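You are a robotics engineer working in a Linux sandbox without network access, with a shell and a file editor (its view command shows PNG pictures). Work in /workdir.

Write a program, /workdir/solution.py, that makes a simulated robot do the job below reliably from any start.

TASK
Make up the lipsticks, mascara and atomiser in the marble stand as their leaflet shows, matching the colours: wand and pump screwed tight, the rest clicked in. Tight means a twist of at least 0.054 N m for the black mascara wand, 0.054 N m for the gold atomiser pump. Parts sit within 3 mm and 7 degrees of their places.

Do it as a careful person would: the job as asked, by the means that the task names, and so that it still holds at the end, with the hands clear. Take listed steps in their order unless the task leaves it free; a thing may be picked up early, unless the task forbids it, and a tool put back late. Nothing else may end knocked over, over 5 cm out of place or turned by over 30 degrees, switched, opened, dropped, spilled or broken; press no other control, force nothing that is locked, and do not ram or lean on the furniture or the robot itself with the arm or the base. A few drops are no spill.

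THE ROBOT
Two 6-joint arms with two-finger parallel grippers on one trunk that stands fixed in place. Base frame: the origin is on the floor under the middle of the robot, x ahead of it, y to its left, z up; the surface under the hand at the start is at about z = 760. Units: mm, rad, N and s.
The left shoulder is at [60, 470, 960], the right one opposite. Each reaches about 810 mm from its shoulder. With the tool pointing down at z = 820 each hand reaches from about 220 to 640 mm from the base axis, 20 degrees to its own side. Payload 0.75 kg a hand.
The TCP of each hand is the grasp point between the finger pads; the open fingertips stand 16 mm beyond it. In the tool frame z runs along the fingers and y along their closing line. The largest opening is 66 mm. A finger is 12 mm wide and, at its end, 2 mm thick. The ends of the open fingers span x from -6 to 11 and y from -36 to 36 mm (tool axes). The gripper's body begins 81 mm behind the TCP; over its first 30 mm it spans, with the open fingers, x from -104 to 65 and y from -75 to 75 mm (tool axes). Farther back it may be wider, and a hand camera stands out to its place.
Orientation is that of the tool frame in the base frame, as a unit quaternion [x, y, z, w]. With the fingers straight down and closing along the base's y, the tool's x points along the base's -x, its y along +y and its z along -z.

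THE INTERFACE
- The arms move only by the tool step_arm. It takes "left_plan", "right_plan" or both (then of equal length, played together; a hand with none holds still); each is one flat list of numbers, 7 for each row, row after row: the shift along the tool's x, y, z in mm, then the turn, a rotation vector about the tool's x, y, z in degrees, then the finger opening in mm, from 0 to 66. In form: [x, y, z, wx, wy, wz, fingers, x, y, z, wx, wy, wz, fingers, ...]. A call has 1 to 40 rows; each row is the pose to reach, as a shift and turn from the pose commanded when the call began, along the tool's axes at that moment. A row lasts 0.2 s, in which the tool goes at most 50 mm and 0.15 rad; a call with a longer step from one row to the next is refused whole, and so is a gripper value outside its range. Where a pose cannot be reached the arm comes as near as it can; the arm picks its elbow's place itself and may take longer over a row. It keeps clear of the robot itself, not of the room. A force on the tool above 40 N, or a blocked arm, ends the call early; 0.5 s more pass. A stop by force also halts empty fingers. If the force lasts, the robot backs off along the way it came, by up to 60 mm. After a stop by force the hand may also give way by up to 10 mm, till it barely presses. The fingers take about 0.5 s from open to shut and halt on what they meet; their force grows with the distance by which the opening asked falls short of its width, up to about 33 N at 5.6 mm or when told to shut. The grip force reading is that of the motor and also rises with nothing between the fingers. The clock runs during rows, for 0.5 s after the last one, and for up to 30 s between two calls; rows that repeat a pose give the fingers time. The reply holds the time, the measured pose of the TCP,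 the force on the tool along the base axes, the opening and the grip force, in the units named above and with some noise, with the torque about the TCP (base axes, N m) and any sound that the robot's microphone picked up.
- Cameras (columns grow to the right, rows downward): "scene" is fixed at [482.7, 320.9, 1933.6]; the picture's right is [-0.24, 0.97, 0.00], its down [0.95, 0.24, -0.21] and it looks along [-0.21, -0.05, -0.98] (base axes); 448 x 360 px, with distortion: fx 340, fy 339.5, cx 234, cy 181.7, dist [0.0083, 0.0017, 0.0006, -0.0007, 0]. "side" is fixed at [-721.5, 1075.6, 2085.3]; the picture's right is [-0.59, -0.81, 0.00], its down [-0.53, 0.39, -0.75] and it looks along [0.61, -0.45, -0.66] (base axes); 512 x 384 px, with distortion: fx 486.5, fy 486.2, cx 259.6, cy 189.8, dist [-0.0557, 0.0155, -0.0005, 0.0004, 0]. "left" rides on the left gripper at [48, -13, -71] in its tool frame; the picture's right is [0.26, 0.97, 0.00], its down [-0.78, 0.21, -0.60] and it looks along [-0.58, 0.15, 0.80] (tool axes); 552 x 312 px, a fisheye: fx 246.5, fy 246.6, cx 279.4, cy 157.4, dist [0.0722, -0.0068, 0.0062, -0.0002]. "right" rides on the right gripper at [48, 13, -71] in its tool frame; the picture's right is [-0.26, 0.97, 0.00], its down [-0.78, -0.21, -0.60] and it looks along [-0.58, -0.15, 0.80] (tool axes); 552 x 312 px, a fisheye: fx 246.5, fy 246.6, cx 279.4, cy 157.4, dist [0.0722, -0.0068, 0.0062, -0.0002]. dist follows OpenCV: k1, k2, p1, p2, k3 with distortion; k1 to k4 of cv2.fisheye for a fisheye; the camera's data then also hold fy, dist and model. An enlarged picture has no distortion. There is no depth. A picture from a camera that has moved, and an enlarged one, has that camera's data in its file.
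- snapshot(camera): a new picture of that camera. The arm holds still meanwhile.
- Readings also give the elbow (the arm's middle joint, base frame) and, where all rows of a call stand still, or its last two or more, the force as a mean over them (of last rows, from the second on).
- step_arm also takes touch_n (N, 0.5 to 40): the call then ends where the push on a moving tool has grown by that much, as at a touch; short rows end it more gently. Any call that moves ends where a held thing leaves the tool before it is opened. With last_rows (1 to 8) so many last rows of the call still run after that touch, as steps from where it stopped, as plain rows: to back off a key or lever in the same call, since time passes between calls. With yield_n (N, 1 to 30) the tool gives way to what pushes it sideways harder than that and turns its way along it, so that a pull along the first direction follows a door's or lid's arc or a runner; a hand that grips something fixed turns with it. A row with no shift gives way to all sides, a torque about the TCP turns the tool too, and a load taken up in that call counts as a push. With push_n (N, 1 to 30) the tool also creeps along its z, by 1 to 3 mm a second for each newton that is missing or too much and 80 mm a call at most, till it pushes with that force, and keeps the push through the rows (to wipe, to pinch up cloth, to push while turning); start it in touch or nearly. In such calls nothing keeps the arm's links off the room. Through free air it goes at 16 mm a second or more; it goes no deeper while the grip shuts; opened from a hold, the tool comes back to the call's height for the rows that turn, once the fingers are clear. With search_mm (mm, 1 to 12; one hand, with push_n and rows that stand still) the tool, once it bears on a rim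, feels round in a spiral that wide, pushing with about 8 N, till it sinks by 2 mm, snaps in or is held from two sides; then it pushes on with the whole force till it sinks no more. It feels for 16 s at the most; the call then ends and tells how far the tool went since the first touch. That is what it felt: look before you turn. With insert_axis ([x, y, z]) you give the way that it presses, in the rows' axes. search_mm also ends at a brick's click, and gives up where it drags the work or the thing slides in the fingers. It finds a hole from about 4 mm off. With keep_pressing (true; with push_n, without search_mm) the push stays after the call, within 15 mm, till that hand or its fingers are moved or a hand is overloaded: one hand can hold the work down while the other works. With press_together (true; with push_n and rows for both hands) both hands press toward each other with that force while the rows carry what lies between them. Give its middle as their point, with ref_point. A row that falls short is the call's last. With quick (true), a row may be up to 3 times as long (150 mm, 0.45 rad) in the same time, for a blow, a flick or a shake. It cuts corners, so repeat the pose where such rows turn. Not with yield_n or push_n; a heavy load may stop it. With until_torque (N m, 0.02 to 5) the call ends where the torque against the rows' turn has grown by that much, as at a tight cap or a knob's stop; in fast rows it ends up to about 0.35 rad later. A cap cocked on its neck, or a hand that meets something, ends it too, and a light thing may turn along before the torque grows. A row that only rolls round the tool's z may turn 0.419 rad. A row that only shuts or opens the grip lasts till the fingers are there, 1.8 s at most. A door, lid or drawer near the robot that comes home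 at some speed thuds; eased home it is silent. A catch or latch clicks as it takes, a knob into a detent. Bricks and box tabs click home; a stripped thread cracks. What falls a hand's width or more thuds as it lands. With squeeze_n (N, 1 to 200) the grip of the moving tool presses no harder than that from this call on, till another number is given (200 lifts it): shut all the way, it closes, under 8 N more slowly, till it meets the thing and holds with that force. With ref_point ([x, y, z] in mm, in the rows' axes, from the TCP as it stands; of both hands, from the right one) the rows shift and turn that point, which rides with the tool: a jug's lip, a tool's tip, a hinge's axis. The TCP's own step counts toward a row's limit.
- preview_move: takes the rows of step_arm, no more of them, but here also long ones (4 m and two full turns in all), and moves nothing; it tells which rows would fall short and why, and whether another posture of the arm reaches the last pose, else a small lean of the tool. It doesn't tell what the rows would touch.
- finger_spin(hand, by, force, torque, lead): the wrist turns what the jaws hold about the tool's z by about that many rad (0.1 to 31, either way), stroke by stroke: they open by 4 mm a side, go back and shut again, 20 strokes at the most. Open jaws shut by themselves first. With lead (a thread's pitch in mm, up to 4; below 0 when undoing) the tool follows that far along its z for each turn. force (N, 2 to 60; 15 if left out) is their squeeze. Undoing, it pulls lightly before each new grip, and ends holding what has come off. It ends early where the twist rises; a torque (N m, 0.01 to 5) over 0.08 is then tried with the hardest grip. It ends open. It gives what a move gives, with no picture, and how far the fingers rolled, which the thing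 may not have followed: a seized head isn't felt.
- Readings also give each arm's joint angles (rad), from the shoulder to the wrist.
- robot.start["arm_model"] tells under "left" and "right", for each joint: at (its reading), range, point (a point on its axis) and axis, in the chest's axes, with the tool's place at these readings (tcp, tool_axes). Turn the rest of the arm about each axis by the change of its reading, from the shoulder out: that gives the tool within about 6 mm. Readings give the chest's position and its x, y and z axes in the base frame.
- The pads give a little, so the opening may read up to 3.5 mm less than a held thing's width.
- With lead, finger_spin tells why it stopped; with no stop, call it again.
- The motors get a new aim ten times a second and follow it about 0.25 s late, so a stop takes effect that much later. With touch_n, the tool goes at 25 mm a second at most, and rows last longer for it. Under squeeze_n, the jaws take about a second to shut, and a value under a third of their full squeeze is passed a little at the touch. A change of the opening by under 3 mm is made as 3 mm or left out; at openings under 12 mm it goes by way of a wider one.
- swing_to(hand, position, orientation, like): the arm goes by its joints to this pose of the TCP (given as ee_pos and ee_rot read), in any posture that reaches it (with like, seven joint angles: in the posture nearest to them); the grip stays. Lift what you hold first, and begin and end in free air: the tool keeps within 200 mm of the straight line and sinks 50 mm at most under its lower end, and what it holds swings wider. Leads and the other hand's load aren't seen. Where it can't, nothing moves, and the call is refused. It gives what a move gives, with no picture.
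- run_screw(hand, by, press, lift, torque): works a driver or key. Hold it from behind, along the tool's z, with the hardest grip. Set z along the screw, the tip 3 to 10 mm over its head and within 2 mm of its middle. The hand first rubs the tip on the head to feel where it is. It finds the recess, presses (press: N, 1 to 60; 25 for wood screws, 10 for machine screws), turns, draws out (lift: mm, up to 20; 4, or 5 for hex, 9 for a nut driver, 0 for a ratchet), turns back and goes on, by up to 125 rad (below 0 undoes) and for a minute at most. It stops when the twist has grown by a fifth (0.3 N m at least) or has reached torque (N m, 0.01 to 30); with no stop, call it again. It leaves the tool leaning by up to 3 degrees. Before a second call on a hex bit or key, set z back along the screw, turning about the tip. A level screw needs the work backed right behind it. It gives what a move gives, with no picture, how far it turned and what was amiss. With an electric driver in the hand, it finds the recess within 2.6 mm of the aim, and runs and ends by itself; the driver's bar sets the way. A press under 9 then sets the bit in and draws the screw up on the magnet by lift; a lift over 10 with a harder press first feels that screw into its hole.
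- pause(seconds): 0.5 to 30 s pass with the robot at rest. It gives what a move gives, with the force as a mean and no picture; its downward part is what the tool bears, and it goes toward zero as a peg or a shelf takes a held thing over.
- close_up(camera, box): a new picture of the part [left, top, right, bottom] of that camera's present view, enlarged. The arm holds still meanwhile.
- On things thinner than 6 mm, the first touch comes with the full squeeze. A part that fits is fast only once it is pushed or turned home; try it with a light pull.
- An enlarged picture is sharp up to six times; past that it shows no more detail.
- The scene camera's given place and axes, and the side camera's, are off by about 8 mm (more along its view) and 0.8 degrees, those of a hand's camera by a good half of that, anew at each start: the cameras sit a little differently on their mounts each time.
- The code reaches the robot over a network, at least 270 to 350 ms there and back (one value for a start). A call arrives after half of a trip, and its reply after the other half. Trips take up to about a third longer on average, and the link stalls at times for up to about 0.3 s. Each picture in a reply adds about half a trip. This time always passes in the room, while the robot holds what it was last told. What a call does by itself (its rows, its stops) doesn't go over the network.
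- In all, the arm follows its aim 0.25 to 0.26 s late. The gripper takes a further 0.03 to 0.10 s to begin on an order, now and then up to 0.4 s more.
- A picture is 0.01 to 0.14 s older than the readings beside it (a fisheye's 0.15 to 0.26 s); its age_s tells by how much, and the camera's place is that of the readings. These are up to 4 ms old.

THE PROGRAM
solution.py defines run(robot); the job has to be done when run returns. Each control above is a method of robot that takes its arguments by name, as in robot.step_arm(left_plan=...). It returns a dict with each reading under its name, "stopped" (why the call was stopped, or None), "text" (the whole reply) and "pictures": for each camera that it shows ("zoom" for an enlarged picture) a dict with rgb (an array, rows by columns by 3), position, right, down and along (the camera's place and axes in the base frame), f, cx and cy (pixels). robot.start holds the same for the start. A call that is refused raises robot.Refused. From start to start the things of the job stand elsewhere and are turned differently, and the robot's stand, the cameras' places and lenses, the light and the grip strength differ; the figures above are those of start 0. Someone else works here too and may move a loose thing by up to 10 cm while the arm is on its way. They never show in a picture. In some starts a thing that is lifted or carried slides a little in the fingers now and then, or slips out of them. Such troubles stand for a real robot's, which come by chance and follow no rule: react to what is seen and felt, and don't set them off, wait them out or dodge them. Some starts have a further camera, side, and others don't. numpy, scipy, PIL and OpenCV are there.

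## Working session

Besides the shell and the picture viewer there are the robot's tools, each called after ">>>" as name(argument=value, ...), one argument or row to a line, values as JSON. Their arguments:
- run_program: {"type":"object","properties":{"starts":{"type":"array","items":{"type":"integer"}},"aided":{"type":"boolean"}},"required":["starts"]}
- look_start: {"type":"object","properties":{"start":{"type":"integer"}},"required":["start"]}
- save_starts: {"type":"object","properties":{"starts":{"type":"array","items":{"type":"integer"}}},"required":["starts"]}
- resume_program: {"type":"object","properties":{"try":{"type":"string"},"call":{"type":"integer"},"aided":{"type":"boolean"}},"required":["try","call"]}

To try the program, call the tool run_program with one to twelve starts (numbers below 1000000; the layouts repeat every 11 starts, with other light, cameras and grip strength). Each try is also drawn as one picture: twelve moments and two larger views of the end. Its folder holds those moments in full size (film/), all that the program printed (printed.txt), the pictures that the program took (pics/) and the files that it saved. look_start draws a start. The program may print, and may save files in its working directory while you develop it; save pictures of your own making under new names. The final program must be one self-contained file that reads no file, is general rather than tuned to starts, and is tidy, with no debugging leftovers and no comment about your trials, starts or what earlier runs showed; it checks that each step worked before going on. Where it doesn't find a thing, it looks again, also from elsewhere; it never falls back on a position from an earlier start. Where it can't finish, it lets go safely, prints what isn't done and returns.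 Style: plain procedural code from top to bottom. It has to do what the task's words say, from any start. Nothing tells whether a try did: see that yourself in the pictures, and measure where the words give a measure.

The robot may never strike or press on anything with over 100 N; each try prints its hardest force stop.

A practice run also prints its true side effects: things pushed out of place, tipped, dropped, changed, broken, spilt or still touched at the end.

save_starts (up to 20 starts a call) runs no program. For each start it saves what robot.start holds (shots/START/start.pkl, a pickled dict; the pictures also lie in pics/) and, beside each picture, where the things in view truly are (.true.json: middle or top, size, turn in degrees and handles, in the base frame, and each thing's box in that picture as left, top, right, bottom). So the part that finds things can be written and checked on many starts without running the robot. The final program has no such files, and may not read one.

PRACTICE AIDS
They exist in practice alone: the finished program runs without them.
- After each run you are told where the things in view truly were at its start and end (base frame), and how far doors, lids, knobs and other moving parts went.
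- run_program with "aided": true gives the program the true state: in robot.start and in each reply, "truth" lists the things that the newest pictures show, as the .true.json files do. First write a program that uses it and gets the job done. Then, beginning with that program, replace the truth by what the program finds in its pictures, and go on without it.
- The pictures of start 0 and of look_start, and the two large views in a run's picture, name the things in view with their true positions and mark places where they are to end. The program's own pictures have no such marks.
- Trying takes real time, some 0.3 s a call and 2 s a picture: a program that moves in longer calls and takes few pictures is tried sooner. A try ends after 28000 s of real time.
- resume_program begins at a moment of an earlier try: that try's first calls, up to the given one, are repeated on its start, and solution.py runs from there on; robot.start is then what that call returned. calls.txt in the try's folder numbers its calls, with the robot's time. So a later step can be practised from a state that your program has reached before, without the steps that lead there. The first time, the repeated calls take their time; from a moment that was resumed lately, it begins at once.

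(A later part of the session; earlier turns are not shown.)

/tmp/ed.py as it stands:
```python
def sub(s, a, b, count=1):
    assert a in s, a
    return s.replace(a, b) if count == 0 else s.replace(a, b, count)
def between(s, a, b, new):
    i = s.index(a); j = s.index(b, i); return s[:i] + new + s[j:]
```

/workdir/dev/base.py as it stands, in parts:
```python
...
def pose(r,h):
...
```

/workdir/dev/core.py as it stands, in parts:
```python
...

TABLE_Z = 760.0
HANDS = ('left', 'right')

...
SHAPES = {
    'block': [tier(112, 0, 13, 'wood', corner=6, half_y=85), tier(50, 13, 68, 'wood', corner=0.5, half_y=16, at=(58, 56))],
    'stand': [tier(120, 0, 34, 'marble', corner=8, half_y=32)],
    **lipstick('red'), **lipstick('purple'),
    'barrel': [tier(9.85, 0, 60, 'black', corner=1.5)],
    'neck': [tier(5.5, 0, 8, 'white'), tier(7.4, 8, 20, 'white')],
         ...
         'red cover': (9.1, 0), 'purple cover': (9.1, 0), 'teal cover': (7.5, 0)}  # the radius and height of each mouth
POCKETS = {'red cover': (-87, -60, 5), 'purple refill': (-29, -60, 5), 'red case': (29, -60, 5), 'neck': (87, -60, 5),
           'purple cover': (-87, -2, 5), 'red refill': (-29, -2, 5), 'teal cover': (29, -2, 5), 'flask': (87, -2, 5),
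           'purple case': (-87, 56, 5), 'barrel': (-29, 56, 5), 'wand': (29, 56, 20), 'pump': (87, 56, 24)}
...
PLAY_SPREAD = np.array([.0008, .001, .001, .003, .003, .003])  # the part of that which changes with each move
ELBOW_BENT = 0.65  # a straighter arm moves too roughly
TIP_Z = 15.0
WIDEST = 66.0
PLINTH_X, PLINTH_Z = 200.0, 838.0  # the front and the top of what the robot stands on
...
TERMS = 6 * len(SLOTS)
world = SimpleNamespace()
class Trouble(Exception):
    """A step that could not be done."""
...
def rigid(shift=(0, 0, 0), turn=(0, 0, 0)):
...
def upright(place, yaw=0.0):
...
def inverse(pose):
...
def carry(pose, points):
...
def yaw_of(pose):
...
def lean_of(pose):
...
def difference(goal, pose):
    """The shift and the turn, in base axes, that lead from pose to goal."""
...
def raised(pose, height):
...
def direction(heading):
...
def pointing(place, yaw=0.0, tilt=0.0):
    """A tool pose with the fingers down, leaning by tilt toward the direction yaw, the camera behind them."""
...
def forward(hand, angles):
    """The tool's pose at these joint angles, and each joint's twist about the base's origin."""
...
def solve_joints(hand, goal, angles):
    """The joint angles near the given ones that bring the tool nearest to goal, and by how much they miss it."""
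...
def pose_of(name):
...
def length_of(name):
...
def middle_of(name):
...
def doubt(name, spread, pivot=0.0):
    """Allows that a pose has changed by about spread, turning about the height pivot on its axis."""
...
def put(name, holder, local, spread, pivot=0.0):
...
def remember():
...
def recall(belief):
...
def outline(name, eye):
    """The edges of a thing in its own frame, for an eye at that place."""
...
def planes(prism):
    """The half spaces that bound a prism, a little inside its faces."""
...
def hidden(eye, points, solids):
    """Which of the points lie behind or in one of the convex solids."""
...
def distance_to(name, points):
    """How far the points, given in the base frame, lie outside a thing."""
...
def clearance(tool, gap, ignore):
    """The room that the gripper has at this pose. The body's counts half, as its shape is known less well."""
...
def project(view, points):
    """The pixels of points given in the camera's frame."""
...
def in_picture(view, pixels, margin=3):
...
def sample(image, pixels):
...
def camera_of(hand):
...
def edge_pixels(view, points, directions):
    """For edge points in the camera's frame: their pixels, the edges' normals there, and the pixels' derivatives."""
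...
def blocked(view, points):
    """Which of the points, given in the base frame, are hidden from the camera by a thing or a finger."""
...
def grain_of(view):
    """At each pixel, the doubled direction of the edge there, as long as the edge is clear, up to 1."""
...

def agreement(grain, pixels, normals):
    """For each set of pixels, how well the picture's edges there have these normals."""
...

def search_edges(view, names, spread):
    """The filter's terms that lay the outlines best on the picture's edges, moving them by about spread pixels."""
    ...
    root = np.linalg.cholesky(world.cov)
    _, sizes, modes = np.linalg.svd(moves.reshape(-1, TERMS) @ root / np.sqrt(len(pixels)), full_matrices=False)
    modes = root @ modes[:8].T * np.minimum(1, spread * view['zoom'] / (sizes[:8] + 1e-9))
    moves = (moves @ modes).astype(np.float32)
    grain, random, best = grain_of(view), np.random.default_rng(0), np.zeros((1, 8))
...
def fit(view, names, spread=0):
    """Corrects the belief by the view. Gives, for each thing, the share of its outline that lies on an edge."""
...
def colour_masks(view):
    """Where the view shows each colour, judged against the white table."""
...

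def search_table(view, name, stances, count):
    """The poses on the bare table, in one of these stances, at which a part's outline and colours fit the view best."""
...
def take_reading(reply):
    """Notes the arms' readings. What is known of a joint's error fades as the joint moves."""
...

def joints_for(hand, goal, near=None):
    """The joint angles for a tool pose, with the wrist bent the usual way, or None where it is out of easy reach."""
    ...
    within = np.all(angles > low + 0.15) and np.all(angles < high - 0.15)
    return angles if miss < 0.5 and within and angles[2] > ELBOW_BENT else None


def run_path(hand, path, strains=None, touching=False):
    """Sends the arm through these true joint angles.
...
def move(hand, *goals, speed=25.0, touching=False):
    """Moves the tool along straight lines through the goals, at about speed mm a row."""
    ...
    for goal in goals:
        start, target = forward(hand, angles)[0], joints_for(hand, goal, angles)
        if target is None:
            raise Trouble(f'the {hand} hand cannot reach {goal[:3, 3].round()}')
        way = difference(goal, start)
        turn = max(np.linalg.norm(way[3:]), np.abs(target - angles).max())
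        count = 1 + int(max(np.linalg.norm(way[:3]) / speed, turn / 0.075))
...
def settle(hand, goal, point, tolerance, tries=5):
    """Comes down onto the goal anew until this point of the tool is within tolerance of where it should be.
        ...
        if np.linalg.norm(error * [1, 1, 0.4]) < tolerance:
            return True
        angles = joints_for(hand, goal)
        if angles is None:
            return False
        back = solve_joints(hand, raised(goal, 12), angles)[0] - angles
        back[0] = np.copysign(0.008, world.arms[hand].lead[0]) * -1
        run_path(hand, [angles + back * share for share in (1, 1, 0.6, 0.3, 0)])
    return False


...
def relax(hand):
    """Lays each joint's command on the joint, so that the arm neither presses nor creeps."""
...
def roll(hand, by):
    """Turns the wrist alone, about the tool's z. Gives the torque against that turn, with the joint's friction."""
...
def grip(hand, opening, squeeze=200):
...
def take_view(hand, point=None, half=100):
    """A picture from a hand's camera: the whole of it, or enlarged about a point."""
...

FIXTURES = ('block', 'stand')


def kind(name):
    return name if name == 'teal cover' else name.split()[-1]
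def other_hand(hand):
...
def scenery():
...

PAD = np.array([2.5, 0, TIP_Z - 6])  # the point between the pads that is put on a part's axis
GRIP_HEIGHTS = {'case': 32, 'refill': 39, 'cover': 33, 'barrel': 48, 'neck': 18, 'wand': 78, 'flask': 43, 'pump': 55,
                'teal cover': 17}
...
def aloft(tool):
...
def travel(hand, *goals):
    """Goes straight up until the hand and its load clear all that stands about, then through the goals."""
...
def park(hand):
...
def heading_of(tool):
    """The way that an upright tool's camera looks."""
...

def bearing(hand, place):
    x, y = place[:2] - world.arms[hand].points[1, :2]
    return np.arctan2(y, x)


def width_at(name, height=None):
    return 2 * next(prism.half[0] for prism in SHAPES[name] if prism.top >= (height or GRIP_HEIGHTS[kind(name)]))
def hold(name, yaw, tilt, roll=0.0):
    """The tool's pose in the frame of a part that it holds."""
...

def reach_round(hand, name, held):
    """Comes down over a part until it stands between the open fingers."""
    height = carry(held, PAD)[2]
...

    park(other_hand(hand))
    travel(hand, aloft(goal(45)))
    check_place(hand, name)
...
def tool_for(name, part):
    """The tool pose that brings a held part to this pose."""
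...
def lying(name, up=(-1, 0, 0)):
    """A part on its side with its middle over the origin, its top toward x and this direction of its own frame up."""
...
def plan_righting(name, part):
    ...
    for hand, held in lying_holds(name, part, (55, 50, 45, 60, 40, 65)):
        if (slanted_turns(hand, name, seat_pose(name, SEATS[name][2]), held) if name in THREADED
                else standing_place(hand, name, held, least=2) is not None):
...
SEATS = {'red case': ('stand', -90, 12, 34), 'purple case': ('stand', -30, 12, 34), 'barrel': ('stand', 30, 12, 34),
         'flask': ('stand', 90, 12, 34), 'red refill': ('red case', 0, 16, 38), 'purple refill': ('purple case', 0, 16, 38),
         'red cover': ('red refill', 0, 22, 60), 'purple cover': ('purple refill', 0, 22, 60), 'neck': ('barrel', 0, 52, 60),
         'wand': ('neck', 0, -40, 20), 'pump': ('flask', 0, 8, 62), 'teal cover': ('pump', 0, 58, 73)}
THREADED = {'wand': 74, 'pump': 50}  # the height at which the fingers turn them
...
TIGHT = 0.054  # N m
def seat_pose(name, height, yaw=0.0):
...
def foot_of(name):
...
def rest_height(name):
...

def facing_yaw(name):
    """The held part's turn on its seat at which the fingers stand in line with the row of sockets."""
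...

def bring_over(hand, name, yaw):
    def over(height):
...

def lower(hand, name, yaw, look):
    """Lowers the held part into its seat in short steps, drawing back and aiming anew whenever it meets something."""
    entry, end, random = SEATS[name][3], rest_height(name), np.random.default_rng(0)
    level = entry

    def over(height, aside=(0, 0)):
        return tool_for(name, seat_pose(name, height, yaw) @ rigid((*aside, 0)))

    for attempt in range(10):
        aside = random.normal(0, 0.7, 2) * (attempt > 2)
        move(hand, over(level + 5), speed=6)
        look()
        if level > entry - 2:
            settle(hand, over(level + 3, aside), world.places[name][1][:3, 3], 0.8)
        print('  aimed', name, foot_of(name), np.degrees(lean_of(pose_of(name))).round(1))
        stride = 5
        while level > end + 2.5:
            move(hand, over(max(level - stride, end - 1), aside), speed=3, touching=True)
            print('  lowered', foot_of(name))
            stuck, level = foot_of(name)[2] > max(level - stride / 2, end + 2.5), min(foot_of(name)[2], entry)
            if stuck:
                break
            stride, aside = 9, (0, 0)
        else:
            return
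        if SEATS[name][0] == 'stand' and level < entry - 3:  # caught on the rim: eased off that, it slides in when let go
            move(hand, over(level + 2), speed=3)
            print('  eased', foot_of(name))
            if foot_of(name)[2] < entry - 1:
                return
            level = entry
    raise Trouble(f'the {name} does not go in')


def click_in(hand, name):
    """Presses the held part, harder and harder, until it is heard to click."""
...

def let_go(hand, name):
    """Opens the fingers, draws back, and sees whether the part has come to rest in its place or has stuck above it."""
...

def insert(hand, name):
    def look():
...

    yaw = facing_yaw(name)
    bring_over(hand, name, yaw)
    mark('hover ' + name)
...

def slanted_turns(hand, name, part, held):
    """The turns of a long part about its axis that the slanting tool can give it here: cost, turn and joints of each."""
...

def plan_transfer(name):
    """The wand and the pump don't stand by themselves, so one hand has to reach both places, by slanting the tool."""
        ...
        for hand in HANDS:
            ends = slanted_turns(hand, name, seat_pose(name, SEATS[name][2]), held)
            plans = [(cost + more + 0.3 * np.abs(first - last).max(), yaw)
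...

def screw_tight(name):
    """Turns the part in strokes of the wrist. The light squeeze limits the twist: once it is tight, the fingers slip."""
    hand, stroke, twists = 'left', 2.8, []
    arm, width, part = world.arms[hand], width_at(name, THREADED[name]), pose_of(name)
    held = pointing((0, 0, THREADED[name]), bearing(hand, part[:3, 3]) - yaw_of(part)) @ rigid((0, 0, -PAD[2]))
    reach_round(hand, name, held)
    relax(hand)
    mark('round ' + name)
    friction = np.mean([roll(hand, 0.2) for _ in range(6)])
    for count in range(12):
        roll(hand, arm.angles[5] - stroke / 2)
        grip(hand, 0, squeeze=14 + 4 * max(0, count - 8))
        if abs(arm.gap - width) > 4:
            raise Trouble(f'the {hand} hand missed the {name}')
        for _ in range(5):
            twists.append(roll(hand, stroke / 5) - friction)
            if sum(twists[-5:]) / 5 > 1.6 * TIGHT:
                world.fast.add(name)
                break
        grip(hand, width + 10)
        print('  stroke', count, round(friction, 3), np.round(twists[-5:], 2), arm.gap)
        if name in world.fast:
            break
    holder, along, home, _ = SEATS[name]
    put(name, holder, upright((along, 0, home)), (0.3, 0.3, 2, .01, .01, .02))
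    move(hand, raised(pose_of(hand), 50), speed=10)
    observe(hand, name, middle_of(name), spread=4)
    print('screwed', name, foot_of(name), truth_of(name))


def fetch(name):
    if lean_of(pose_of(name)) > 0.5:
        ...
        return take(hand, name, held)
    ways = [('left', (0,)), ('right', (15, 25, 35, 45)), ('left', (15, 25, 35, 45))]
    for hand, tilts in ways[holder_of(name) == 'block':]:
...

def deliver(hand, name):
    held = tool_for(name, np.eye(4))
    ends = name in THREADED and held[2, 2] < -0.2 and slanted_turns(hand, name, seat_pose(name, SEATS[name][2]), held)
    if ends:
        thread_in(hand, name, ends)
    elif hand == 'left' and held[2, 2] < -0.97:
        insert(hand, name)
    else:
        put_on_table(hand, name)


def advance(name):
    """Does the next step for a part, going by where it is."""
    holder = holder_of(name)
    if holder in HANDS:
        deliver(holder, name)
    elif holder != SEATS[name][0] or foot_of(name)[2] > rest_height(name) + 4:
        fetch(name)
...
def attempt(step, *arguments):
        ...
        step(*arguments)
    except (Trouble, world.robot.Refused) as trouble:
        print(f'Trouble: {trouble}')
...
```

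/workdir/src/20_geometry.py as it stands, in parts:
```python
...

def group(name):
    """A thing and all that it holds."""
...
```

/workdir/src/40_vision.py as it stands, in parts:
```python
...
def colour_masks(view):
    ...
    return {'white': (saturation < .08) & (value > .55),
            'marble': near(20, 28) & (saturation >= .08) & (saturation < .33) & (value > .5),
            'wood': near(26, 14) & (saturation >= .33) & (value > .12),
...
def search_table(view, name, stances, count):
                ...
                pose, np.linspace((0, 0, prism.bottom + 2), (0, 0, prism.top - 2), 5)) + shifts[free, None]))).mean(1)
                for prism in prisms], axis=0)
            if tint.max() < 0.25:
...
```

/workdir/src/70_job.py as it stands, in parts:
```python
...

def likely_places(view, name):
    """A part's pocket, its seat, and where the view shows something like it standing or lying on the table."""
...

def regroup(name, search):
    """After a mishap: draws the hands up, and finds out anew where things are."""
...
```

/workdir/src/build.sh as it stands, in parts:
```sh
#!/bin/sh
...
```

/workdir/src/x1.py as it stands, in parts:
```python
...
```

```bash
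cd /workdir; cp -r src old/src_033; cd src; cat > /tmp/p1.py <<'E'
exec(open('/tmp/ed.py').read())
s=open('10_head.py').read()
s=sub(s,"""ELBOW_BENT = 0.65  # a straighter arm moves too roughly
TIP_Z = 15.0
""","""ELBOW_BENT, ELBOW_LEAST = 0.65, 0.45  # a straight arm moves roughly: the bend that is planned for, and the least allowed
TIP_Z = 15.0
PAD = np.array([2.5, 0, TIP_Z - 6])  # the point between the pads that is put on a part's axis
""")
open('10_head.py','w').write(s)

s=open('40_vision.py').read()
s=sub(s,"""    _, sizes, modes = np.linalg.svd(moves.reshape(-1, TERMS) @ root / np.sqrt(len(pixels)), full_matrices=False)
    modes = root @ modes[:8].T * np.minimum(1, spread * view['zoom'] / (sizes[:8] + 1e-9))
""","""    effects = moves.reshape(-1, TERMS) @ root
    variances, modes = np.linalg.eigh(effects.T @ effects / len(pixels))
    modes = root @ modes[:, -8:] * np.minimum(1, spread * view['zoom'] / np.sqrt(variances[-8:].clip(1e-12)))
""")
open('40_vision.py','w').write(s)

s=open('50_motion.py').read()
s=sub(s,"def joints_for(hand, goal, near=None):","""def bearing(hand, place):
    x, y = place[:2] - world.arms[hand].points[1, :2]
    return np.arctan2(y, x)


def joints_for(hand, goal, near=None, bent=ELBOW_BENT):""")
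s=sub(s,"""angles[2] > ELBOW_BENT else None
""","""angles[2] > bent else None


def reach_for(hand, goal, near=None):
    \"\"\"The joint angles for a tool pose. At the end of its reach the arm leans the tool outward about the pads.\"\"\"
    pivot = carry(goal, PAD)
    axis = direction(bearing(hand, pivot) - np.pi / 2)
    for lean in np.radians(range(16)):
        angles = joints_for(hand, rigid(pivot, axis * lean) @ rigid(-pivot) @ goal, near, ELBOW_LEAST)
        if angles is not None:
            return angles
    raise Trouble(f'the {hand} hand cannot reach {goal[:3, 3].round()}')
""")
s=sub(s,"""        start, target = forward(hand, angles)[0], joints_for(hand, goal, angles)
        if target is None:
            raise Trouble(f'the {hand} hand cannot reach {goal[:3, 3].round()}')
        way = difference(goal, start)
""","""        start, target = forward(hand, angles)[0], reach_for(hand, goal, angles)
        way = difference(forward(hand, target)[0], start)
""")
s=sub(s,"""            return True
        angles = joints_for(hand, goal)
        if angles is None:
            return False
        back = solve_joints(hand, raised(goal, 12), angles)[0] - angles
        back[0] = np.copysign(0.008, world.arms[hand].lead[0]) * -1
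        run_path(hand, [angles + back * share for share in (1, 1, 0.6, 0.3, 0)])
    return False
""","""            return
        angles = reach_for(hand, goal)
        back = reach_for(hand, raised(goal, 12), angles) - angles
        back[0] = -np.copysign(0.008, world.arms[hand].lead[0])
        run_path(hand, [angles + back * share for share in (1, 1, 0.6, 0.3, 0)])
""")
open('50_motion.py','w').write(s)

s=open('60_steps.py').read()
s=sub(s,"PAD = np.array([2.5, 0, TIP_Z - 6])  # the point between the pads that is put on a part's axis\n","")
s=between(s,"def bearing(hand, place):","def width_at(","")
s=between(s,"def reach_round(","    park(other_hand(hand))\n    travel(hand, aloft(goal(45)))",'''def reach_round(hand, name, anchor, held):
    """Comes down over a part until it stands between the open fingers, with the tool at this pose on the anchor."""
    def goal(above):
        return raised(pose_of(anchor) @ held, above)

    world.arms[hand].opening = width_at(name, carry(inverse(pose_of(name)) @ goal(0), PAD)[2]) + 14
''')
s=sub(s,"    reach_round(hand, name, held)\n    grip(hand, 0)","    reach_round(hand, name, name, held)\n    grip(hand, 0)")
s=sub(s,"slanted_turns(hand, name, seat_pose(name, SEATS[name][2]), held) if name","slanted_turns(hand, name, resting(name), held) if name")
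s=between(s,"def facing_yaw(","def bring_over(",'''def resting(name, yaw=0.0):
    return seat_pose(name, rest_height(name), yaw)


def seat_turns(name, held, bent=ELBOW_BENT):
    """The turns at which the left hand can seat a part that it holds so; best is to look across the row of sockets."""
    across, turns = yaw_of(pose_of('stand')) - np.copysign(np.pi / 2, np.sin(yaw_of(pose_of('stand')))), []
    for swerve in np.radians((0, -30, -60, -90)):
        yaw = across + swerve - heading_of(resting(name) @ held)
        yaw = yaw if SHAPES[name][0].round else np.round(yaw / (np.pi / 2)) * np.pi / 2
        tool = resting(name, yaw) @ held
        if joints_for('left', aloft(tool), bent=bent) is not None and clearance(tool, width_at(name) + 14, [name]) > -1:
            turns.append(yaw)
    return turns


def seat_tilt(name):
    """By how many degrees the left hand has to slant its tool to reach a part's seat."""
    return next((tilt for tilt in (0, 12, 20) if seat_turns(name, hold(name, 0, np.radians(tilt)))), 20)


''')
s=between(s,"def lower(","def click_in(",'''def lower(hand, name, yaw, look):
    """Lowers the held part into its seat in short steps, drawing back and aiming anew whenever it meets something."""
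    entry, end, random = SEATS[name][3], rest_height(name), np.random.default_rng(0)
    level, guided = entry, entry - 3 if SEATS[name][0] == 'stand' else end + 15 if name in THREADED else -np.inf

    def over(height, aside=(0, 0)):
        return tool_for(name, seat_pose(name, height, yaw) @ rigid((*aside, 0)))

    for attempt in range(10):
        aside = random.normal(0, 0.7, 2) * (attempt > 2)
        move(hand, over(level + 5), speed=6)
        look()
        if level > entry - 2:
            settle(hand, over(level + 3, aside), world.places[name][1][:3, 3], 0.8)
        print('  aimed', name, foot_of(name), np.degrees(lean_of(pose_of(name))).round(1))
        stride = 5
        while level > end + 2.5:
            move(hand, over(max(level - stride, end - 1), aside), speed=3, touching=True)
            print('  lowered', foot_of(name))
            stuck, level = foot_of(name)[2] > max(level - 2.5, end + 2.5), min(foot_of(name)[2], entry)
            if stuck:
                break
            stride, aside = 9, (0, 0)
        else:
            return
        if level < guided:  # caught on a rim: eased off that, it slides in when let go
            move(hand, over(level + 2), speed=3)
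            print('  eased', foot_of(name))
            if foot_of(name)[2] < entry - 1:
                return
            level = entry
    raise Trouble(f'the {name} does not go in')


''')
s=between(s,"def let_go(","def insert(",'''def see_seated(hand, name, guesses):
    """Finds how a part sits in its seat, from guesses of its height, with how far that and its lean may be off."""
    holder, along, _, entry = SEATS[name]
    view, yaw, tries = take_view(hand, middle_of(name), 130), yaw_of(world.places[name][1]), []
    fit(view, [other for other in scenery() if other != name], spread=5)
    before = remember()
    for height, sink, lean in guesses:
        recall(before)
        put(name, holder, upright((along, 0, height), yaw), (0.3, 0.3, sink, lean, lean, .02), entry - height)
        tries.append((fit(view, [name], spread=4 + 150 * lean)[name] - 0.5 * lean, remember()))
    recall(max(tries, key=lambda tried: tried[0])[1])
    print('seated', name, foot_of(name), np.degrees(lean_of(pose_of(name))).round(), [round(t[0], 2) for t in tries], truth_of(name))


def let_go(hand, name):
    """Opens the fingers, draws back, and sees whether the part has come to rest in its place or has stuck above it."""
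    holder, along, home, _ = SEATS[name]
    yaw, height = yaw_of(inverse(pose_of(holder)) @ pose_of(name)), foot_of(name)[2]
    put(name, holder, upright((along, 0, height), yaw), np.ones(6))
    grip(hand, world.arms[hand].gap + 16)
    doubt('stand', (0.7, 0.7, 0, 0, 0, .004))
    move(hand, raised(pose_of(hand), 12), speed=4)
    move(hand, raised(pose_of(hand), 38), speed=15)
    loose = [(rest_height(name), 2, .01), (max(height - 3, home), 3, .12)]
    see_seated(hand, name, [(home, 0.3, .01)] if name in world.fast else loose)


''')
s=sub(s,"def insert(hand, name):","def insert(hand, name, yaw):")
s=sub(s,"    yaw = facing_yaw(name)\n","")
s=between(s,"def slanted_turns(","def plan_transfer(",'''def slanted_turns(hand, name, part, held, spare=1):
    """The turns of a long part about its axis that the slanting tool can give it here: cost, turn and joints of each."""
    options, outward = [], 1 if hand == 'right' else -1
    for swerve in np.radians(np.arange(-45, 46, 7.5)):
        x, y = (part @ held)[:2, 2]
        yaw = bearing(hand, part[:3, 3]) + swerve - np.arctan2(y, x)
        tool = part @ upright((0, 0, 0), yaw) @ held
        low = joints_for(hand, tool)
        high = None if low is None else joints_for(hand, raised(tool, 75), low, ELBOW_LEAST + 0.3 * spare)
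        if high is not None and min(low[4], high[4]) > 0.2 + 0.1 * spare and np.abs(high - low).max() < 1:
            room = clearance(tool, width_at(name) + 14, [name])
            if room > 3 * spare:
                comfort = min(room, 10) / 10 + min(low[4], high[4], 0.5) + 3 * min(high[2], 1) + 0.3 * outward * swerve
                options.append((-comfort, yaw, low))
    return options


''')
s=sub(s,"ends = slanted_turns(hand, name, seat_pose(name, SEATS[name][2]), held)","ends = slanted_turns(hand, name, resting(name), held)")
s=between(s,"def screw_tight(","def fetch(",'''def screw_tight(name):
    """Turns the part in strokes of the wrist. The light squeeze limits the twist: once it is tight, the fingers slip."""
    hand, stroke, twists = 'left', 2.8, []
    arm, width, seat = world.arms[hand], width_at(name, THREADED[name]), resting(name)
    holder, along, home, _ = SEATS[name]
    pads = pointing((along, 0, rest_height(name) + THREADED[name]), bearing(hand, seat[:3, 3]) - yaw_of(seat))
    reach_round(hand, name, holder, pads @ rigid((0, 0, -PAD[2])))
    relax(hand)
    mark('round ' + name)
    for opening in (0, width + 10):  # this grip and the next one, across it, centre a part that has stayed on the rim
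        grip(hand, opening, squeeze=14)
    friction = np.mean([roll(hand, 0.2) for _ in range(6)])
    for count in range(12):
        roll(hand, arm.angles[5] - stroke / 2)
        grip(hand, 0, squeeze=14 + 4 * max(0, count - 8))
        if abs(arm.gap - width) > 4:
            raise Trouble(f'the {hand} hand missed the {name}')
        for _ in range(5):
            twists.append(roll(hand, stroke / 5) - friction)
            if sum(twists[-5:]) / 5 > 1.6 * TIGHT:
                world.fast.add(name)
                break
        grip(hand, width + 10)
        print('  stroke', count, round(friction, 3), np.round(twists[-5:], 2), arm.gap, truth_of(name))
        if name in world.fast:
            break
    move(hand, raised(pose_of(hand), 50), speed=10)
    see_seated(hand, name, [(home + 1, 1, .01), (rest_height(name) + 2, 2, .05)])


''')
s=sub(s,"ways = [('left', (0,)), ('right'","ways = [('left', (seat_tilt(name),)), ('right'")
s=between(s,"def deliver(","def advance(",'''def deliver(hand, name):
    """Takes the held part to its seat if this hand can do that as it holds it, and else to the table."""
    held = tool_for(name, np.eye(4))
    tilt = np.degrees(np.arccos(-held[2, 2]))
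    if name in THREADED and tilt < 78:
        ends = slanted_turns(hand, name, resting(name), held) or slanted_turns(hand, name, resting(name), held, spare=0)
        if ends:
            return thread_in(hand, name, ends)
    elif hand == 'left' and tilt < seat_tilt(name) + 14:
        turns = seat_turns(name, held) or seat_turns(name, held, ELBOW_LEAST)
        if turns:
            return insert(hand, name, turns[0])
    put_on_table(hand, name)


''')
s=sub(s,"foot_of(name)[2] > rest_height(name) + 4:","foot_of(name)[2] > rest_height(name) + (9 if name in THREADED else 4):")
open('60_steps.py','w').write(s)
s=open('70_job.py').read()
s=sub(s,"except (Trouble, world.robot.Refused) as trouble:","except (Trouble, world.robot.Refused, np.linalg.LinAlgError) as trouble:")
open('70_job.py','w').write(s)
E
python3 /tmp/p1.py; ./build.sh hooks.py x1.py; cd ../dev; cat > t15.py <<'E'
from t4 import *
import core
core.print=lambda *a:None
for s in list(range(11))+[-1,-2,-3]:
    out=[]
    for k,name in enumerate(SEATS):
        layout(s if s>=0 else 8,min(k,10))
        if s==-1: put('stand','table',upright((488,170,0),np.radians(-62)),np.ones(6))
        if s==-2: put('stand','table',upright((490,225,0),np.radians(-122)),np.ones(6))
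        if s==-3: put('stand','table',upright((410,170,0),np.radians(-122)),np.ones(6))
        if k==11: put('pump','flask',upright((0,0,8)),np.ones(6))
        if name in THREADED:
            try:
                h,held=plan_transfer(name); r=f'{h[0]}{np.degrees(np.arccos(-held[2,2])):.0f}'
            except Trouble: r='NONE'
            seat=resting(name); g=pointing((*seat[:2,3],seat[2,3]+THREADED[name]+9),bearing('left',seat[:3,3]))
            a=reach_for('left',g); r+=f'/e{a[2]:.2f}/l{180-np.degrees(lean_of(forward("left",a)[0])):.0f}'
            out.append(r)
        else:
            t=seat_tilt(name); held=hold(name,0,np.radians(t)); tu=seat_turns(name,held)
            tool=resting(name,tu[0])@held if tu else None
            out.append(f'{t}:{np.degrees(heading_of(tool)):.0f}:{clearance(tool,width_at(name)+14,[name]):.0f}' if tu else 'NONE')
    print(s,' '.join(out),flush=True)
E
python3 t15.py
```

```text
0 0:-29:4 0:-29:4 0:-29:20 0:-29:11 0:-29:12 0:-29:10 0:-29:10 0:-29:10 0:-29:6 l45/e1.27/l0 r40/e1.22/l0 0:-29:11
1 0:22:4 0:22:4 0:22:20 0:22:11 0:22:12 0:22:10 0:22:10 0:22:10 0:22:6 l45/e1.32/l0 r35/e0.98/l0 0:22:11
2 0:19:4 0:19:4 0:19:20 0:19:11 0:19:12 0:19:10 0:19:10 0:19:10 0:19:6 l50/e1.34/l0 r55/e1.04/l0 0:19:11
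3 0:-3:4 0:-3:4 0:-3:20 0:-3:11 0:-3:12 0:-3:10 0:-3:10 0:-3:10 0:-3:6 l55/e1.25/l0 r40/e1.03/l0 0:-3:11
4 0:7:4 0:7:4 0:7:20 0:7:11 0:7:12 0:7:10 0:7:10 0:7:10 0:7:6 l45/e1.20/l0 r40/e0.89/l0 0:7:11
5 0:-22:4 0:-22:4 0:-22:20 0:-22:11 0:-22:12 0:-22:10 0:-22:10 0:-22:10 0:-22:6 l50/e1.17/l0 r30/e1.05/l0 0:-22:11
6 0:-18:4 0:-18:4 0:-18:20 0:-18:11 0:-18:12 0:-18:10 0:-18:10 0:-18:10 0:-18:6 l50/e1.16/l0 r40/e1.02/l0 0:-18:11
7 0:-15:4 0:-15:4 0:-15:20 0:-15:11 0:-15:12 0:-15:10 0:-15:10 0:-15:10 0:-15:6 l40/e1.19/l0 r35/e1.04/l0 0:-15:11
8 0:24:4 0:24:4 0:24:20 12:-66:12 0:24:12 0:24:10 0:24:10 0:24:10 0:24:6 l45/e1.03/l0 r50/e0.53/l1 12:-6:9
9 0:-27:4 0:-27:4 0:-27:20 0:-27:11 0:-27:12 0:-27:10 0:-27:10 0:-27:10 0:-27:6 l45/e1.42/l0 r30/e1.35/l0 0:-27:11
10 0:-2:4 0:-2:4 0:-2:20 0:-2:11 0:-2:12 0:-2:10 0:-2:10 0:-2:10 0:-2:6 l50/e1.36/l0 r35/e1.14/l0 0:-2:11
-1 0:28:4 0:28:4 0:28:20 12:-62:12 0:28:12 0:28:10 0:28:10 0:28:10 0:28:6 l45/e0.97/l0 r50/e0.56/l4 12:-2:9
-2 0:-32:4 0:-32:4 0:-32:20 0:-32:11 0:-32:12 0:-32:10 0:-32:10 0:-32:10 0:-32:6 l45/e1.35/l0 r50/e1.36/l0 0:-32:11
-3 0:-32:4 0:-32:4 0:-32:20 0:-32:11 0:-32:12 0:-32:10 0:-32:10 0:-32:10 0:-32:6 l45/e1.51/l0 r30/e1.45/l0 0:-32:11
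```

```bash
cd /workdir/src; cat > /tmp/p2.py <<'E'
exec(open('/tmp/ed.py').read())
s=open('40_vision.py').read()
s=between(s,"def agreement(","def search_edges(",'''def doubled(normals):
    return np.column_stack([normals[:, 0] ** 2 - normals[:, 1] ** 2, 2 * normals[:, 0] * normals[:, 1]])


def agreement(grain, pixels, normals, weights=None):
    """For each set of pixels, how well the picture's edges there have these normals."""
    return np.average(np.einsum('tnk,nk->tn', sample(grain, pixels), doubled(normals)), axis=1, weights=weights)


def balance(normals):
    """Weights that let the edges along an outline and those across it count alike, so that mere stripes score nothing."""
    ways = doubled(normals)
    along = ways @ np.linalg.eigh(ways.T @ ways)[1][:, -1] > 0
    return 1 / np.where(along, along.sum(), (~along).sum())


''')
i=s.index("def search_table(")
s=s[:i]+'''def search_table(view, name, stances, centres, step):
    """The poses, best first and with scores, at which a part fits the view within 19 mm of these places on the table."""
    camera, across = camera_of(view['hand']), np.arange(-19, 20, step)
    to_camera, eye = inverse(camera), camera[:3, 3]
    shifts = np.stack(np.meshgrid(across, across, [0]), -1).reshape(-1, 3)
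    grain, masks = cv2.GaussianBlur(grain_of(view), (0, 0), 0.8 * view['zoom']), colour_masks(view)
    prisms = [prism for prism in SHAPES[name] if prism.colour != 'white' and prism.half[0] > 4]
    colours = {prism.colour: cv2.GaussianBlur(masks[prism.colour].astype(np.float32), (0, 0), 1) for prism in prisms}
    found = []
    for centre in centres:
        places = centre + shifts + (0, 0, 8)
        free = in_picture(view, project(view, carry(to_camera, places)), 8) & (places[:, 0] > TABLE_X)
        free &= np.min([distance_to(fixture, places) for fixture in FIXTURES], axis=0) > 6
        for stance in stances if free.any() else []:
            pose = rigid(centre) @ stance
            tint = np.mean([sample(colours[prism.colour], project(view, carry(to_camera, carry(
                pose, np.linspace((0, 0, prism.bottom + 2), (0, 0, prism.top - 2), 5)) + shifts[free, None]))).mean(1)
                for prism in prisms] or [np.ones(free.sum())], axis=0)
            tried = shifts[free][tint > 0.25]
            if len(tried):
                local_eye = carry(inverse(pose), eye)
                edges = outline(name, local_eye)
                edges = edges[~hidden(local_eye, edges[:, :3], [planes(prism) for prism in SHAPES[name]])]
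                points = carry(pose, edges[:, :3])
                normals = edge_pixels(view, carry(to_camera, points), edges[:, 3:] @ (to_camera @ pose)[:3, :3].T)[1]
                scores = agreement(grain, project(view, carry(to_camera, points + tried[:, None])), normals, balance(normals))
                scores += 0.3 * tint[tint > 0.25]
                found.append((scores.max(), rigid(tried[scores.argmax()]) @ pose))
    return sorted(found, key=lambda candidate: -candidate[0])
'''
open('40_vision.py','w').write(s)
s=open('10_head.py').read()
s=sub(s,"TABLE_Z = 760.0\n","TABLE_X, TABLE_Z = 240.0, 760.0  # the table's front edge and its top\n")
s=sub(s,"POCKETS = {","FIXTURES = ('block', 'stand')\nPOCKETS = {")
open('10_head.py','w').write(s)
s=open('60_steps.py').read()
s=sub(s,"FIXTURES = ('block', 'stand')\n\n\n","")
open('60_steps.py','w').write(s)
E
python3 /tmp/p2.py; ./build.sh hooks.py x1.py; cd ../dev; cat > t16.py <<'E'
from dbg import *
import core
def stances(name):
    standing = [upright((0, 0, 0), yaw) for yaw in np.radians([0] if SHAPES[name][0].round else range(0, 90, 15))]
    return [upright((0, 0, 0), yaw) @ lying(name) for yaw in np.radians(range(0, 360, 12))]+standing
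def show(found,name,n=4,d=20):
    best=[]
    for sc,p in found:
        m=carry(p,(0,0,length_of(name)/2))
        if all(np.linalg.norm(m-o)>d for _,o,_ in best): best.append((sc,m,p))
    return ' '.join(f'{sc:.2f}@{m[0]:.0f},{m[1]:.0f}'+('S' if p[2,2]>.5 else f'L{np.degrees(np.arctan2(p[1,2],p[0,2])):.0f}') for sc,m,p in best[:n])
if __name__=='__main__':
  name='neck'
  for k in range(191,275):
    try: view,names,a,kw,truth=load(f'033_start10/fits/{k}.pkl')
    except FileNotFoundError: break
    if view['zoom']==1 and (len(names)>1 or k==191):
        if k!=191: fit(view,[n for n in names if n!=name],*a,**kw)
        t=time.time(); centres=[c for c in np.stack(np.meshgrid(np.arange(260,700,40),np.arange(-440,560,40),TABLE_Z),-1).reshape(-1,3) if np.hypot(c[0]-340,c[1]-100)<160]
        px=project(view,carry(inverse(camera_of(view['hand'])),(328,165,767)))
        print(k,view['hand'],px.round(),blocked(view,np.array([[328,165,767.]])),show(search_table(view,name,stances(name),centres,2),name),round(time.time()-t,1),flush=True)
    elif view['zoom']>1 and k in (203,204,205,220,221,222,223,224,225,226):
        t=time.time(); c=np.r_[middle_of(name)[:2],760]
        print(k,'zoom',c,show(search_table(view,name,stances(name),[c],1),name,d=3),round(time.time()-t,1),flush=True)
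E
python3 t16.py
```

```text
191 left [445.  62.] [False] 0.81@303,-9S 0.67@361,27L-120 0.66@319,103L-108 0.65@383,53L84 2.4
192 right [463. 185.] [ True] 0.84@479,191L-108 0.72@391,23L168 0.64@401,43L156 0.63@475,113L-108 2.9
193 left [193.  71.] [False] 0.80@323,171S 0.77@475,25L132 0.72@471,111S 0.63@359,135S 3.0
194 left [322.  89.] [False] 0.85@299,9S 0.74@319,167S 0.64@479,185L-144 0.61@389,31L156 3.0
203 zoom [206.09  52.94 760.  ]  0.1
204 zoom [217.86 126.59 760.  ]  0.1
205 zoom [318.84 166.36 760.  ] 0.73@324,166L108 0.65@319,170S 0.57@326,171L-156 0.55@329,170L12 0.4
206 left [147.  28.] [False] 0.72@325,153S 0.59@259,123S 0.56@319,175L108 0.54@241,-7S 2.3
209 right [462. 182.] [ True] 0.86@479,189L-108 0.68@401,41L156 0.68@391,23L168 0.60@471,149L-36 2.9
210 left [192.  70.] [False] 0.81@321,169S 0.73@471,111S 0.72@473,25L132 0.68@459,43S 3.1
211 left [359. -51.] [False] 0.70@307,-19L-84 0.66@431,47L156 0.60@383,31L60 0.58@287,-29L36 1.7
220 zoom [303.53  -6.96 760.  ] 0.49@306,-21L-84 0.48@303,-8L24 0.47@291,-24L48 0.46@304,-16L96 0.2
221 zoom [207.11  43.66 760.  ]  0.1
222 zoom [209.56   9.18 760.  ]  0.1
223 right [157. 155.] [ True] 0.72@383,191L-120 0.70@471,155L-132 0.66@283,215L-96 0.64@303,129L-36 2.6
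235 left [451.  30.] [False] 0.68@315,155L132 0.66@471,183L-72 0.65@473,115L-12 0.64@475,157L-168 2.5
245 right [ 36. 126.] [False] 0.80@325,159L-84 0.69@387,23L180 0.59@327,133S 0.59@363,25L-12 2.5
248 right [460. 179.] [ True] 0.86@479,187L-108 0.70@391,23L168 0.62@401,43L156 0.61@475,109L-108 2.9
249 left [195.  70.] [False] 0.84@323,169S 0.76@475,25L132 0.73@471,111S 0.63@471,163S 2.8
250 right [162. 246.] [ True] 0.71@373,97L60 0.64@443,43L-132 0.60@305,211L-108 0.59@295,169L-12 2.9
260 right [ 58. 128.] [False] 0.75@323,159L-60 0.64@387,23L180 0.63@259,175L96 0.62@363,21L-12 2.5
263 right [460. 179.] [ True] 0.86@479,189L-108 0.69@391,23L168 0.68@401,41L156 0.62@475,109L-108 2.9
264 left [194.  74.] [False] 0.82@323,169S 0.74@471,111S 0.74@475,25L132 0.64@355,137S 2.8
265 left [ 281. -209.] [False] 0.40@299,-33L108 0.40@259,-17S 0.38@281,-17L180 0.38@297,-53L-72 0.2
```

```bash
cd /workdir/src; cat > /tmp/p3.py <<'E'
exec(open('/tmp/ed.py').read())
s=open('40_vision.py').read()
s=sub(s,"""    prisms = [prism for prism in SHAPES[name] if prism.colour != 'white' and prism.half[0] > 4]
""","""    prisms = [prism for prism in SHAPES[name] if prism.colour != 'cream' and prism.half[0] > 4] or SHAPES[name]
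""")
s=sub(s,"for prism in prisms] or [np.ones(free.sum())], axis=0)","for prism in prisms], axis=0)")
s=sub(s,"""axis=0) > 6
""","""axis=0) > 6
        free &= ~blocked(view, places)
""")
s=sub(s,"""            'marble':""","""            'cream': (saturation < .16) & (value > .55),
            'marble':""")
open('40_vision.py','w').write(s)
s=open('10_head.py').read()
s=s.replace("'white'","'cream'")
open('10_head.py','w').write(s)
E
python3 /tmp/p3.py; ./build.sh hooks.py x1.py; cd ../dev; sed -i "s/^    if view\['zoom'\]==1 and/    world.places[name]=('table',NOWHERE) if view['zoom']==1 else world.places[name]\n&/; s/c=np.r_\[middle_of(name)\[:2\],760\]/&; world.places[name]=('table',NOWHERE)/" t16.py; python3 t16.py
```

```text
191 left [445.  62.] [False] 0.81@303,-9S 0.67@361,27L-120 0.66@319,103L-108 0.64@383,53L84 2.8
192 right [463. 185.] [ True] 0.72@391,23L168 0.52@401,41L156 0.51@419,23L24 0.50@457,31L156 0.8
193 left [193.  71.] [False] 0.80@323,171S 0.57@381,133L120 0.54@335,89L-108 0.53@375,175L72 2.6
194 left [322.  89.] [False] 0.85@299,9S 0.74@319,167S 0.61@389,31L156 0.59@377,197L-96 3.7
203 zoom [206.09  52.94 760.  ]  0.1
204 zoom [217.86 126.59 760.  ]  0.1
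205 zoom [318.84 166.36 760.  ] 0.73@324,166L108 0.65@319,170S 0.57@326,171L-156 0.55@329,170L12 0.4
206 left [147.  28.] [False] 0.72@327,157L-156 0.53@307,147L24 0.51@363,15L12 0.51@241,219L168 2.5
209 right [462. 182.] [ True] 0.67@393,23L168 0.50@423,23L24 0.50@463,41L156 0.49@479,69L156 0.9
210 left [192.  70.] [False] 0.81@321,169S 0.55@377,139L132 0.54@337,91L-108 0.53@377,173L72 2.7
211 left [359. -51.] [False] 0.70@307,-19L-84 0.60@383,31L60 0.59@431,45L156 0.53@405,29L0 2.2
220 zoom [303.53  -6.96 760.  ] 0.49@306,-20L-84 0.48@303,-8L24 0.46@304,-16L96 0.46@305,-5L108 0.2
221 zoom [207.11  43.66 760.  ]  0.1
222 zoom [209.56   9.18 760.  ]  0.1
223 right [157. 155.] [ True] 0.66@283,215L-96 0.62@381,185L48 0.60@379,19L-84 0.58@281,175S 3.0
235 left [451.  30.] [False] 0.68@315,155L132 0.64@389,29L168 0.60@457,43L84 0.58@325,181L12 3.2
245 right [ 36. 126.] [False] 0.70@325,161L-84 0.69@387,23L180 0.59@363,25L-12 0.59@285,175L-168 3.2
248 right [460. 179.] [ True] 0.70@391,23L168 0.54@431,23L24 0.51@401,41L156 0.50@457,27L168 0.9
249 left [195.  70.] [False] 0.84@323,169S 0.54@379,133L-48 0.53@335,87L-108 0.52@377,173L72 2.5
250 right [162. 246.] [ True] 0.59@295,169L-12 0.53@285,241L60 0.53@279,31L-12 0.53@275,-19L84 1.8
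260 right [ 58. 128.] [False] 0.69@321,159L-60 0.64@387,23L180 0.63@259,175L96 0.62@363,21L-12 2.9
263 right [460. 179.] [ True] 0.69@391,23L168 0.51@421,23L0 0.50@455,27L156 0.50@401,41L168 0.9
264 left [194.  74.] [False] 0.82@323,169S 0.53@377,135L-48 0.53@373,173L72 0.52@257,-19L0 2.7
265 left [ 281. -209.] [False] 0.40@299,-33L108 0.40@259,-17S 0.38@281,-17L180 0.38@297,-53L-72 0.7
```

```bash
cd /workdir/src; cat > /tmp/p4.py <<'E'
exec(open('/tmp/ed.py').read())
s=open('70_job.py').read()
s=between(s,"def likely_places(","def regroup(",'''def weigh(view, name, guesses):
    """Fits a part to the view from each guess of where it rests. Gives the share and the belief of each."""
    before, tries = remember(), []
    for holder, local in guesses:
        suppose(name, holder, local)
        tries.append((fit(view, [name], spread=4)[name], remember()))
        recall(before)
    return tries


def table_guesses(view, name, centres, step, apart):
    """The four likeliest ways, so many mm apart, in which the view shows a part standing or lying about these places."""
    stances = [upright((0, 0, 0), yaw) @ lying(name) for yaw in np.radians(range(0, 360, 12))]
    if name not in THREADED:
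        stances += [upright((0, 0, 0), yaw) for yaw in np.radians([0] if SHAPES[name][0].round else range(0, 90, 15))]
    guesses, taken = [], []
    for _, pose in search_table(view, name, stances, centres, step):
        ends = carry(pose, [(0, 0, 0), (0, 0, length_of(name))])
        if all(np.linalg.norm(ends - other, axis=1).max() > apart for other in taken):
            taken.append(ends)
            guesses.append(('table', raised(pose, -TABLE_Z)))
    return guesses[:4]


def close_view(hand, name, point):
    return take_view(hand, point, 35 + length_of(name) // 2)


def spot_part(view, name, near, radius):
    """Checks in enlarged pictures a part's pocket, its seat, and what looks like it within radius of a place."""
    homes = [('block', upright(POCKETS[name])), (SEATS[name][0], upright((SEATS[name][1], 0, rest_height(name))))]
    grid = np.stack(np.meshgrid(np.arange(TABLE_X + 20, 700, 40), np.arange(-440, 560, 40), TABLE_Z), -1).reshape(-1, 3)
    centres = grid[np.linalg.norm(grid[:, :2] - near[:2], axis=1) < radius]
    guesses = [home for home, (share, _) in zip(homes, weigh(view, name, homes)) if share > 0.3]
    tries = [(0, remember())]
    for holder, local in guesses + table_guesses(view, name, centres, 2, length_of(name) + 15):
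        middle = carry(pose_of(holder) @ local, (0, 0, length_of(name) / 2))
        close = close_view(view['hand'], name, middle)
        tries += weigh(close, name, table_guesses(close, name, [(*middle[:2], TABLE_Z)], 1, 8) if holder == 'table'
                       else [(holder, local)])
        print('  candidate', holder, middle, [round(t[0], 2) for t in tries[-4:]])
        if best_of(tries)[0] > 0.65:
            break
    share, belief = best_of(tries)
    recall(belief)
    return share > 0.45


def confirm_part(name):
    """Looks at a part found on the table from two more sides, which also tells a lying part's ends apart."""
    fallen, pose, scores = lean_of(pose_of(name)) > 0.5, pose_of(name), []
    flips = [np.eye(4), rigid((0, 0, length_of(name)), (np.pi, 0, 0))][:1 + fallen]
    along = np.arctan2(pose[1, 2], pose[0, 2])
    for heading in (along, along + np.pi) if fallen else (-0.5,):
        hand = next((hand for swerve in (0, 0.4, -0.4, 0.8, -0.8) for back in (110, 60) for hand in HANDS
                     if look_toward(hand, middle_of(name), heading + swerve, back, TRAVEL_Z)), None)
        if hand:
            loosen(name, 2, .03)
            observe(hand, name)
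            tries = weigh(close_view(hand, name, middle_of(name)), name, [('table', world.places[name][1] @ flip) for flip in flips])
            scores.append([share for share, _ in tries])
    print('  confirm', np.round(scores, 2).tolist())
    if scores:
        suppose(name, 'table', world.places[name][1] @ flips[np.mean(scores, axis=0).argmax()])
    return not scores or np.max(scores) > 0.45


def locate_part(name):
    """Looks for a part from one side after the other, and ever farther from where it was."""
    near, last = middle_of(name), world.places[name]
    for count, view in enumerate(views_about(near)):
        put(name, 'table', NOWHERE, np.ones(6))
        fit(view, scenery(), spread=8)
        if spot_part(view, name, near, 150 + 30 * count) and (holder_of(name) != 'table' or confirm_part(name)):
            return
    suppose(name, *last)
    if last[0] == 'table':
        raise Trouble(f'the {name} is nowhere to be seen')


''')
open('70_job.py','w').write(s)
s=open('20_geometry.py').read()
s=sub(s,"def group(name):",'''def best_of(tries):
    return max(tries, key=lambda tried: tried[0])


def group(name):''')
open('20_geometry.py','w').write(s)
s=open('60_steps.py').read()
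s=sub(s,"recall(max(tries, key=lambda tried: tried[0])[1])","recall(best_of(tries)[1])",0)
open('60_steps.py','w').write(s)
E
python3 /tmp/p4.py; cat > x2.py <<'E'
def experiment(robot):
    restore(robot,'033_start10/state_505.pkl'); take_reading(robot.start); world.fast=set(list(SEATS)[:8])
    name='neck'; DBG.current=name
    attempt(regroup,name,False); mark('regrouped')
    make_up(name); mark('done neck')
    global lower
    _lower=lower
    def lower(hand,name,yaw,look):
        def over(h,a=(0,0)): return tool_for(name, seat_pose(name, h, yaw) @ rigid((*a, 0)))
        _lower(hand,name,yaw,look)
        rim=rest_height(name)+(6 if name=='wand' else 4)
        move(hand,over(rim+5),speed=4); move(hand,over(rim+3,(2.6,0) if name=='wand' else (0,2.6)),speed=2); print('offset',foot_of(name))
        move(hand,over(rim-2,(2.8,0) if name=='wand' else (0,2.8)),speed=2,touching=True); print('on rim',foot_of(name))
    for name in ('wand','pump'):
        make_up(name); mark('done '+name)
E
./build.sh hooks.py x2.py
```

```text
(no output)
```

>>> resume_program(
  try="033_start10",
  call=505,
  aided=true,
)

```text
start 10: the program ran to its end; ended at 1585 s after 386 calls; force stops 0; side effects: none; picture: runs/034_start10/film.png
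truly, at the start (base frame, mm): marble stand middle [437.0, 180.0, 777.0], turned -92.0 degrees; red lipstick case middle [350.0, -128.0, 784.0], turned -88.0 degrees; purple lipstick case middle [463.0, -9.0, 784.0], turned -88.0 degrees; black mascara barrel middle [465.0, -67.0, 795.0], turned -88.0 degrees; teal atomiser flask middle [410.0, -185.0, 796.0], turned -88.0 degrees; red lipstick refill middle [407.0, -69.0, 795.0], turned -88.0 degrees; purple lipstick refill middle [349.0, -71.0, 795.0], turned -88.0 degrees; red lipstick cover middle [347.0, -13.0, 786.0], turned -88.0 degrees; purple lipstick cover middle [405.0, -11.0, 786.0], turned -88.0 degrees; white mascara neck middle [352.0, -186.0, 775.0], turned -88.0 degrees; black mascara wand middle [466.0, -125.0, 825.0], turned -88.0 degrees; gold atomiser pump middle [468.0, -183.0, 820.0], turned -88.0 degrees; teal atomiser cover middle [408.0, -127.0, 776.0], turned -88.0 degrees; refill block middle [409.0, -98.0, 794.0], turned -88.0 degrees; eye pencil middle [719.0, 82.0, 835.0], turned -89.0 degrees
truly, at the end (base frame, mm): marble stand middle [437.0, 180.0, 777.0], turned -92.0 degrees; red lipstick case middle [441.0, 269.0, 791.0], turned -2.0 degrees; purple lipstick case middle [439.0, 210.0, 791.0], turned -92.0 degrees; black mascara barrel middle [436.0, 150.0, 802.0], turned -4.0 degrees; teal atomiser flask middle [434.0, 90.0, 803.0], turned -3.0 degrees; red lipstick refill middle [441.0, 269.0, 818.0], turned -34.0 degrees; purple lipstick refill middle [439.0, 210.0, 818.0], turned -32.0 degrees; red lipstick cover middle [441.0, 269.0, 832.0], turned -29.0 degrees; purple lipstick cover middle [439.0, 210.0, 832.0], turned -27.0 degrees; white mascara neck middle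 [436.0, 150.0, 834.0], turned -86.0 degrees; black mascara wand middle [436.0, 150.0, 829.0], turned -77.0 degrees; gold atomiser pump middle [434.0, 90.0, 817.0], turned -96.0 degrees; teal atomiser cover middle [405.0, -129.0, 776.0], turned -87.0 degrees; refill block middle [406.0, -100.0, 794.0], turned -87.0 degrees; eye pencil middle [719.0, 82.0, 835.0], turned -89.0 degrees; slim lipstick cap middle [736.0, 157.0, 828.0], turned 170.0 degrees
```

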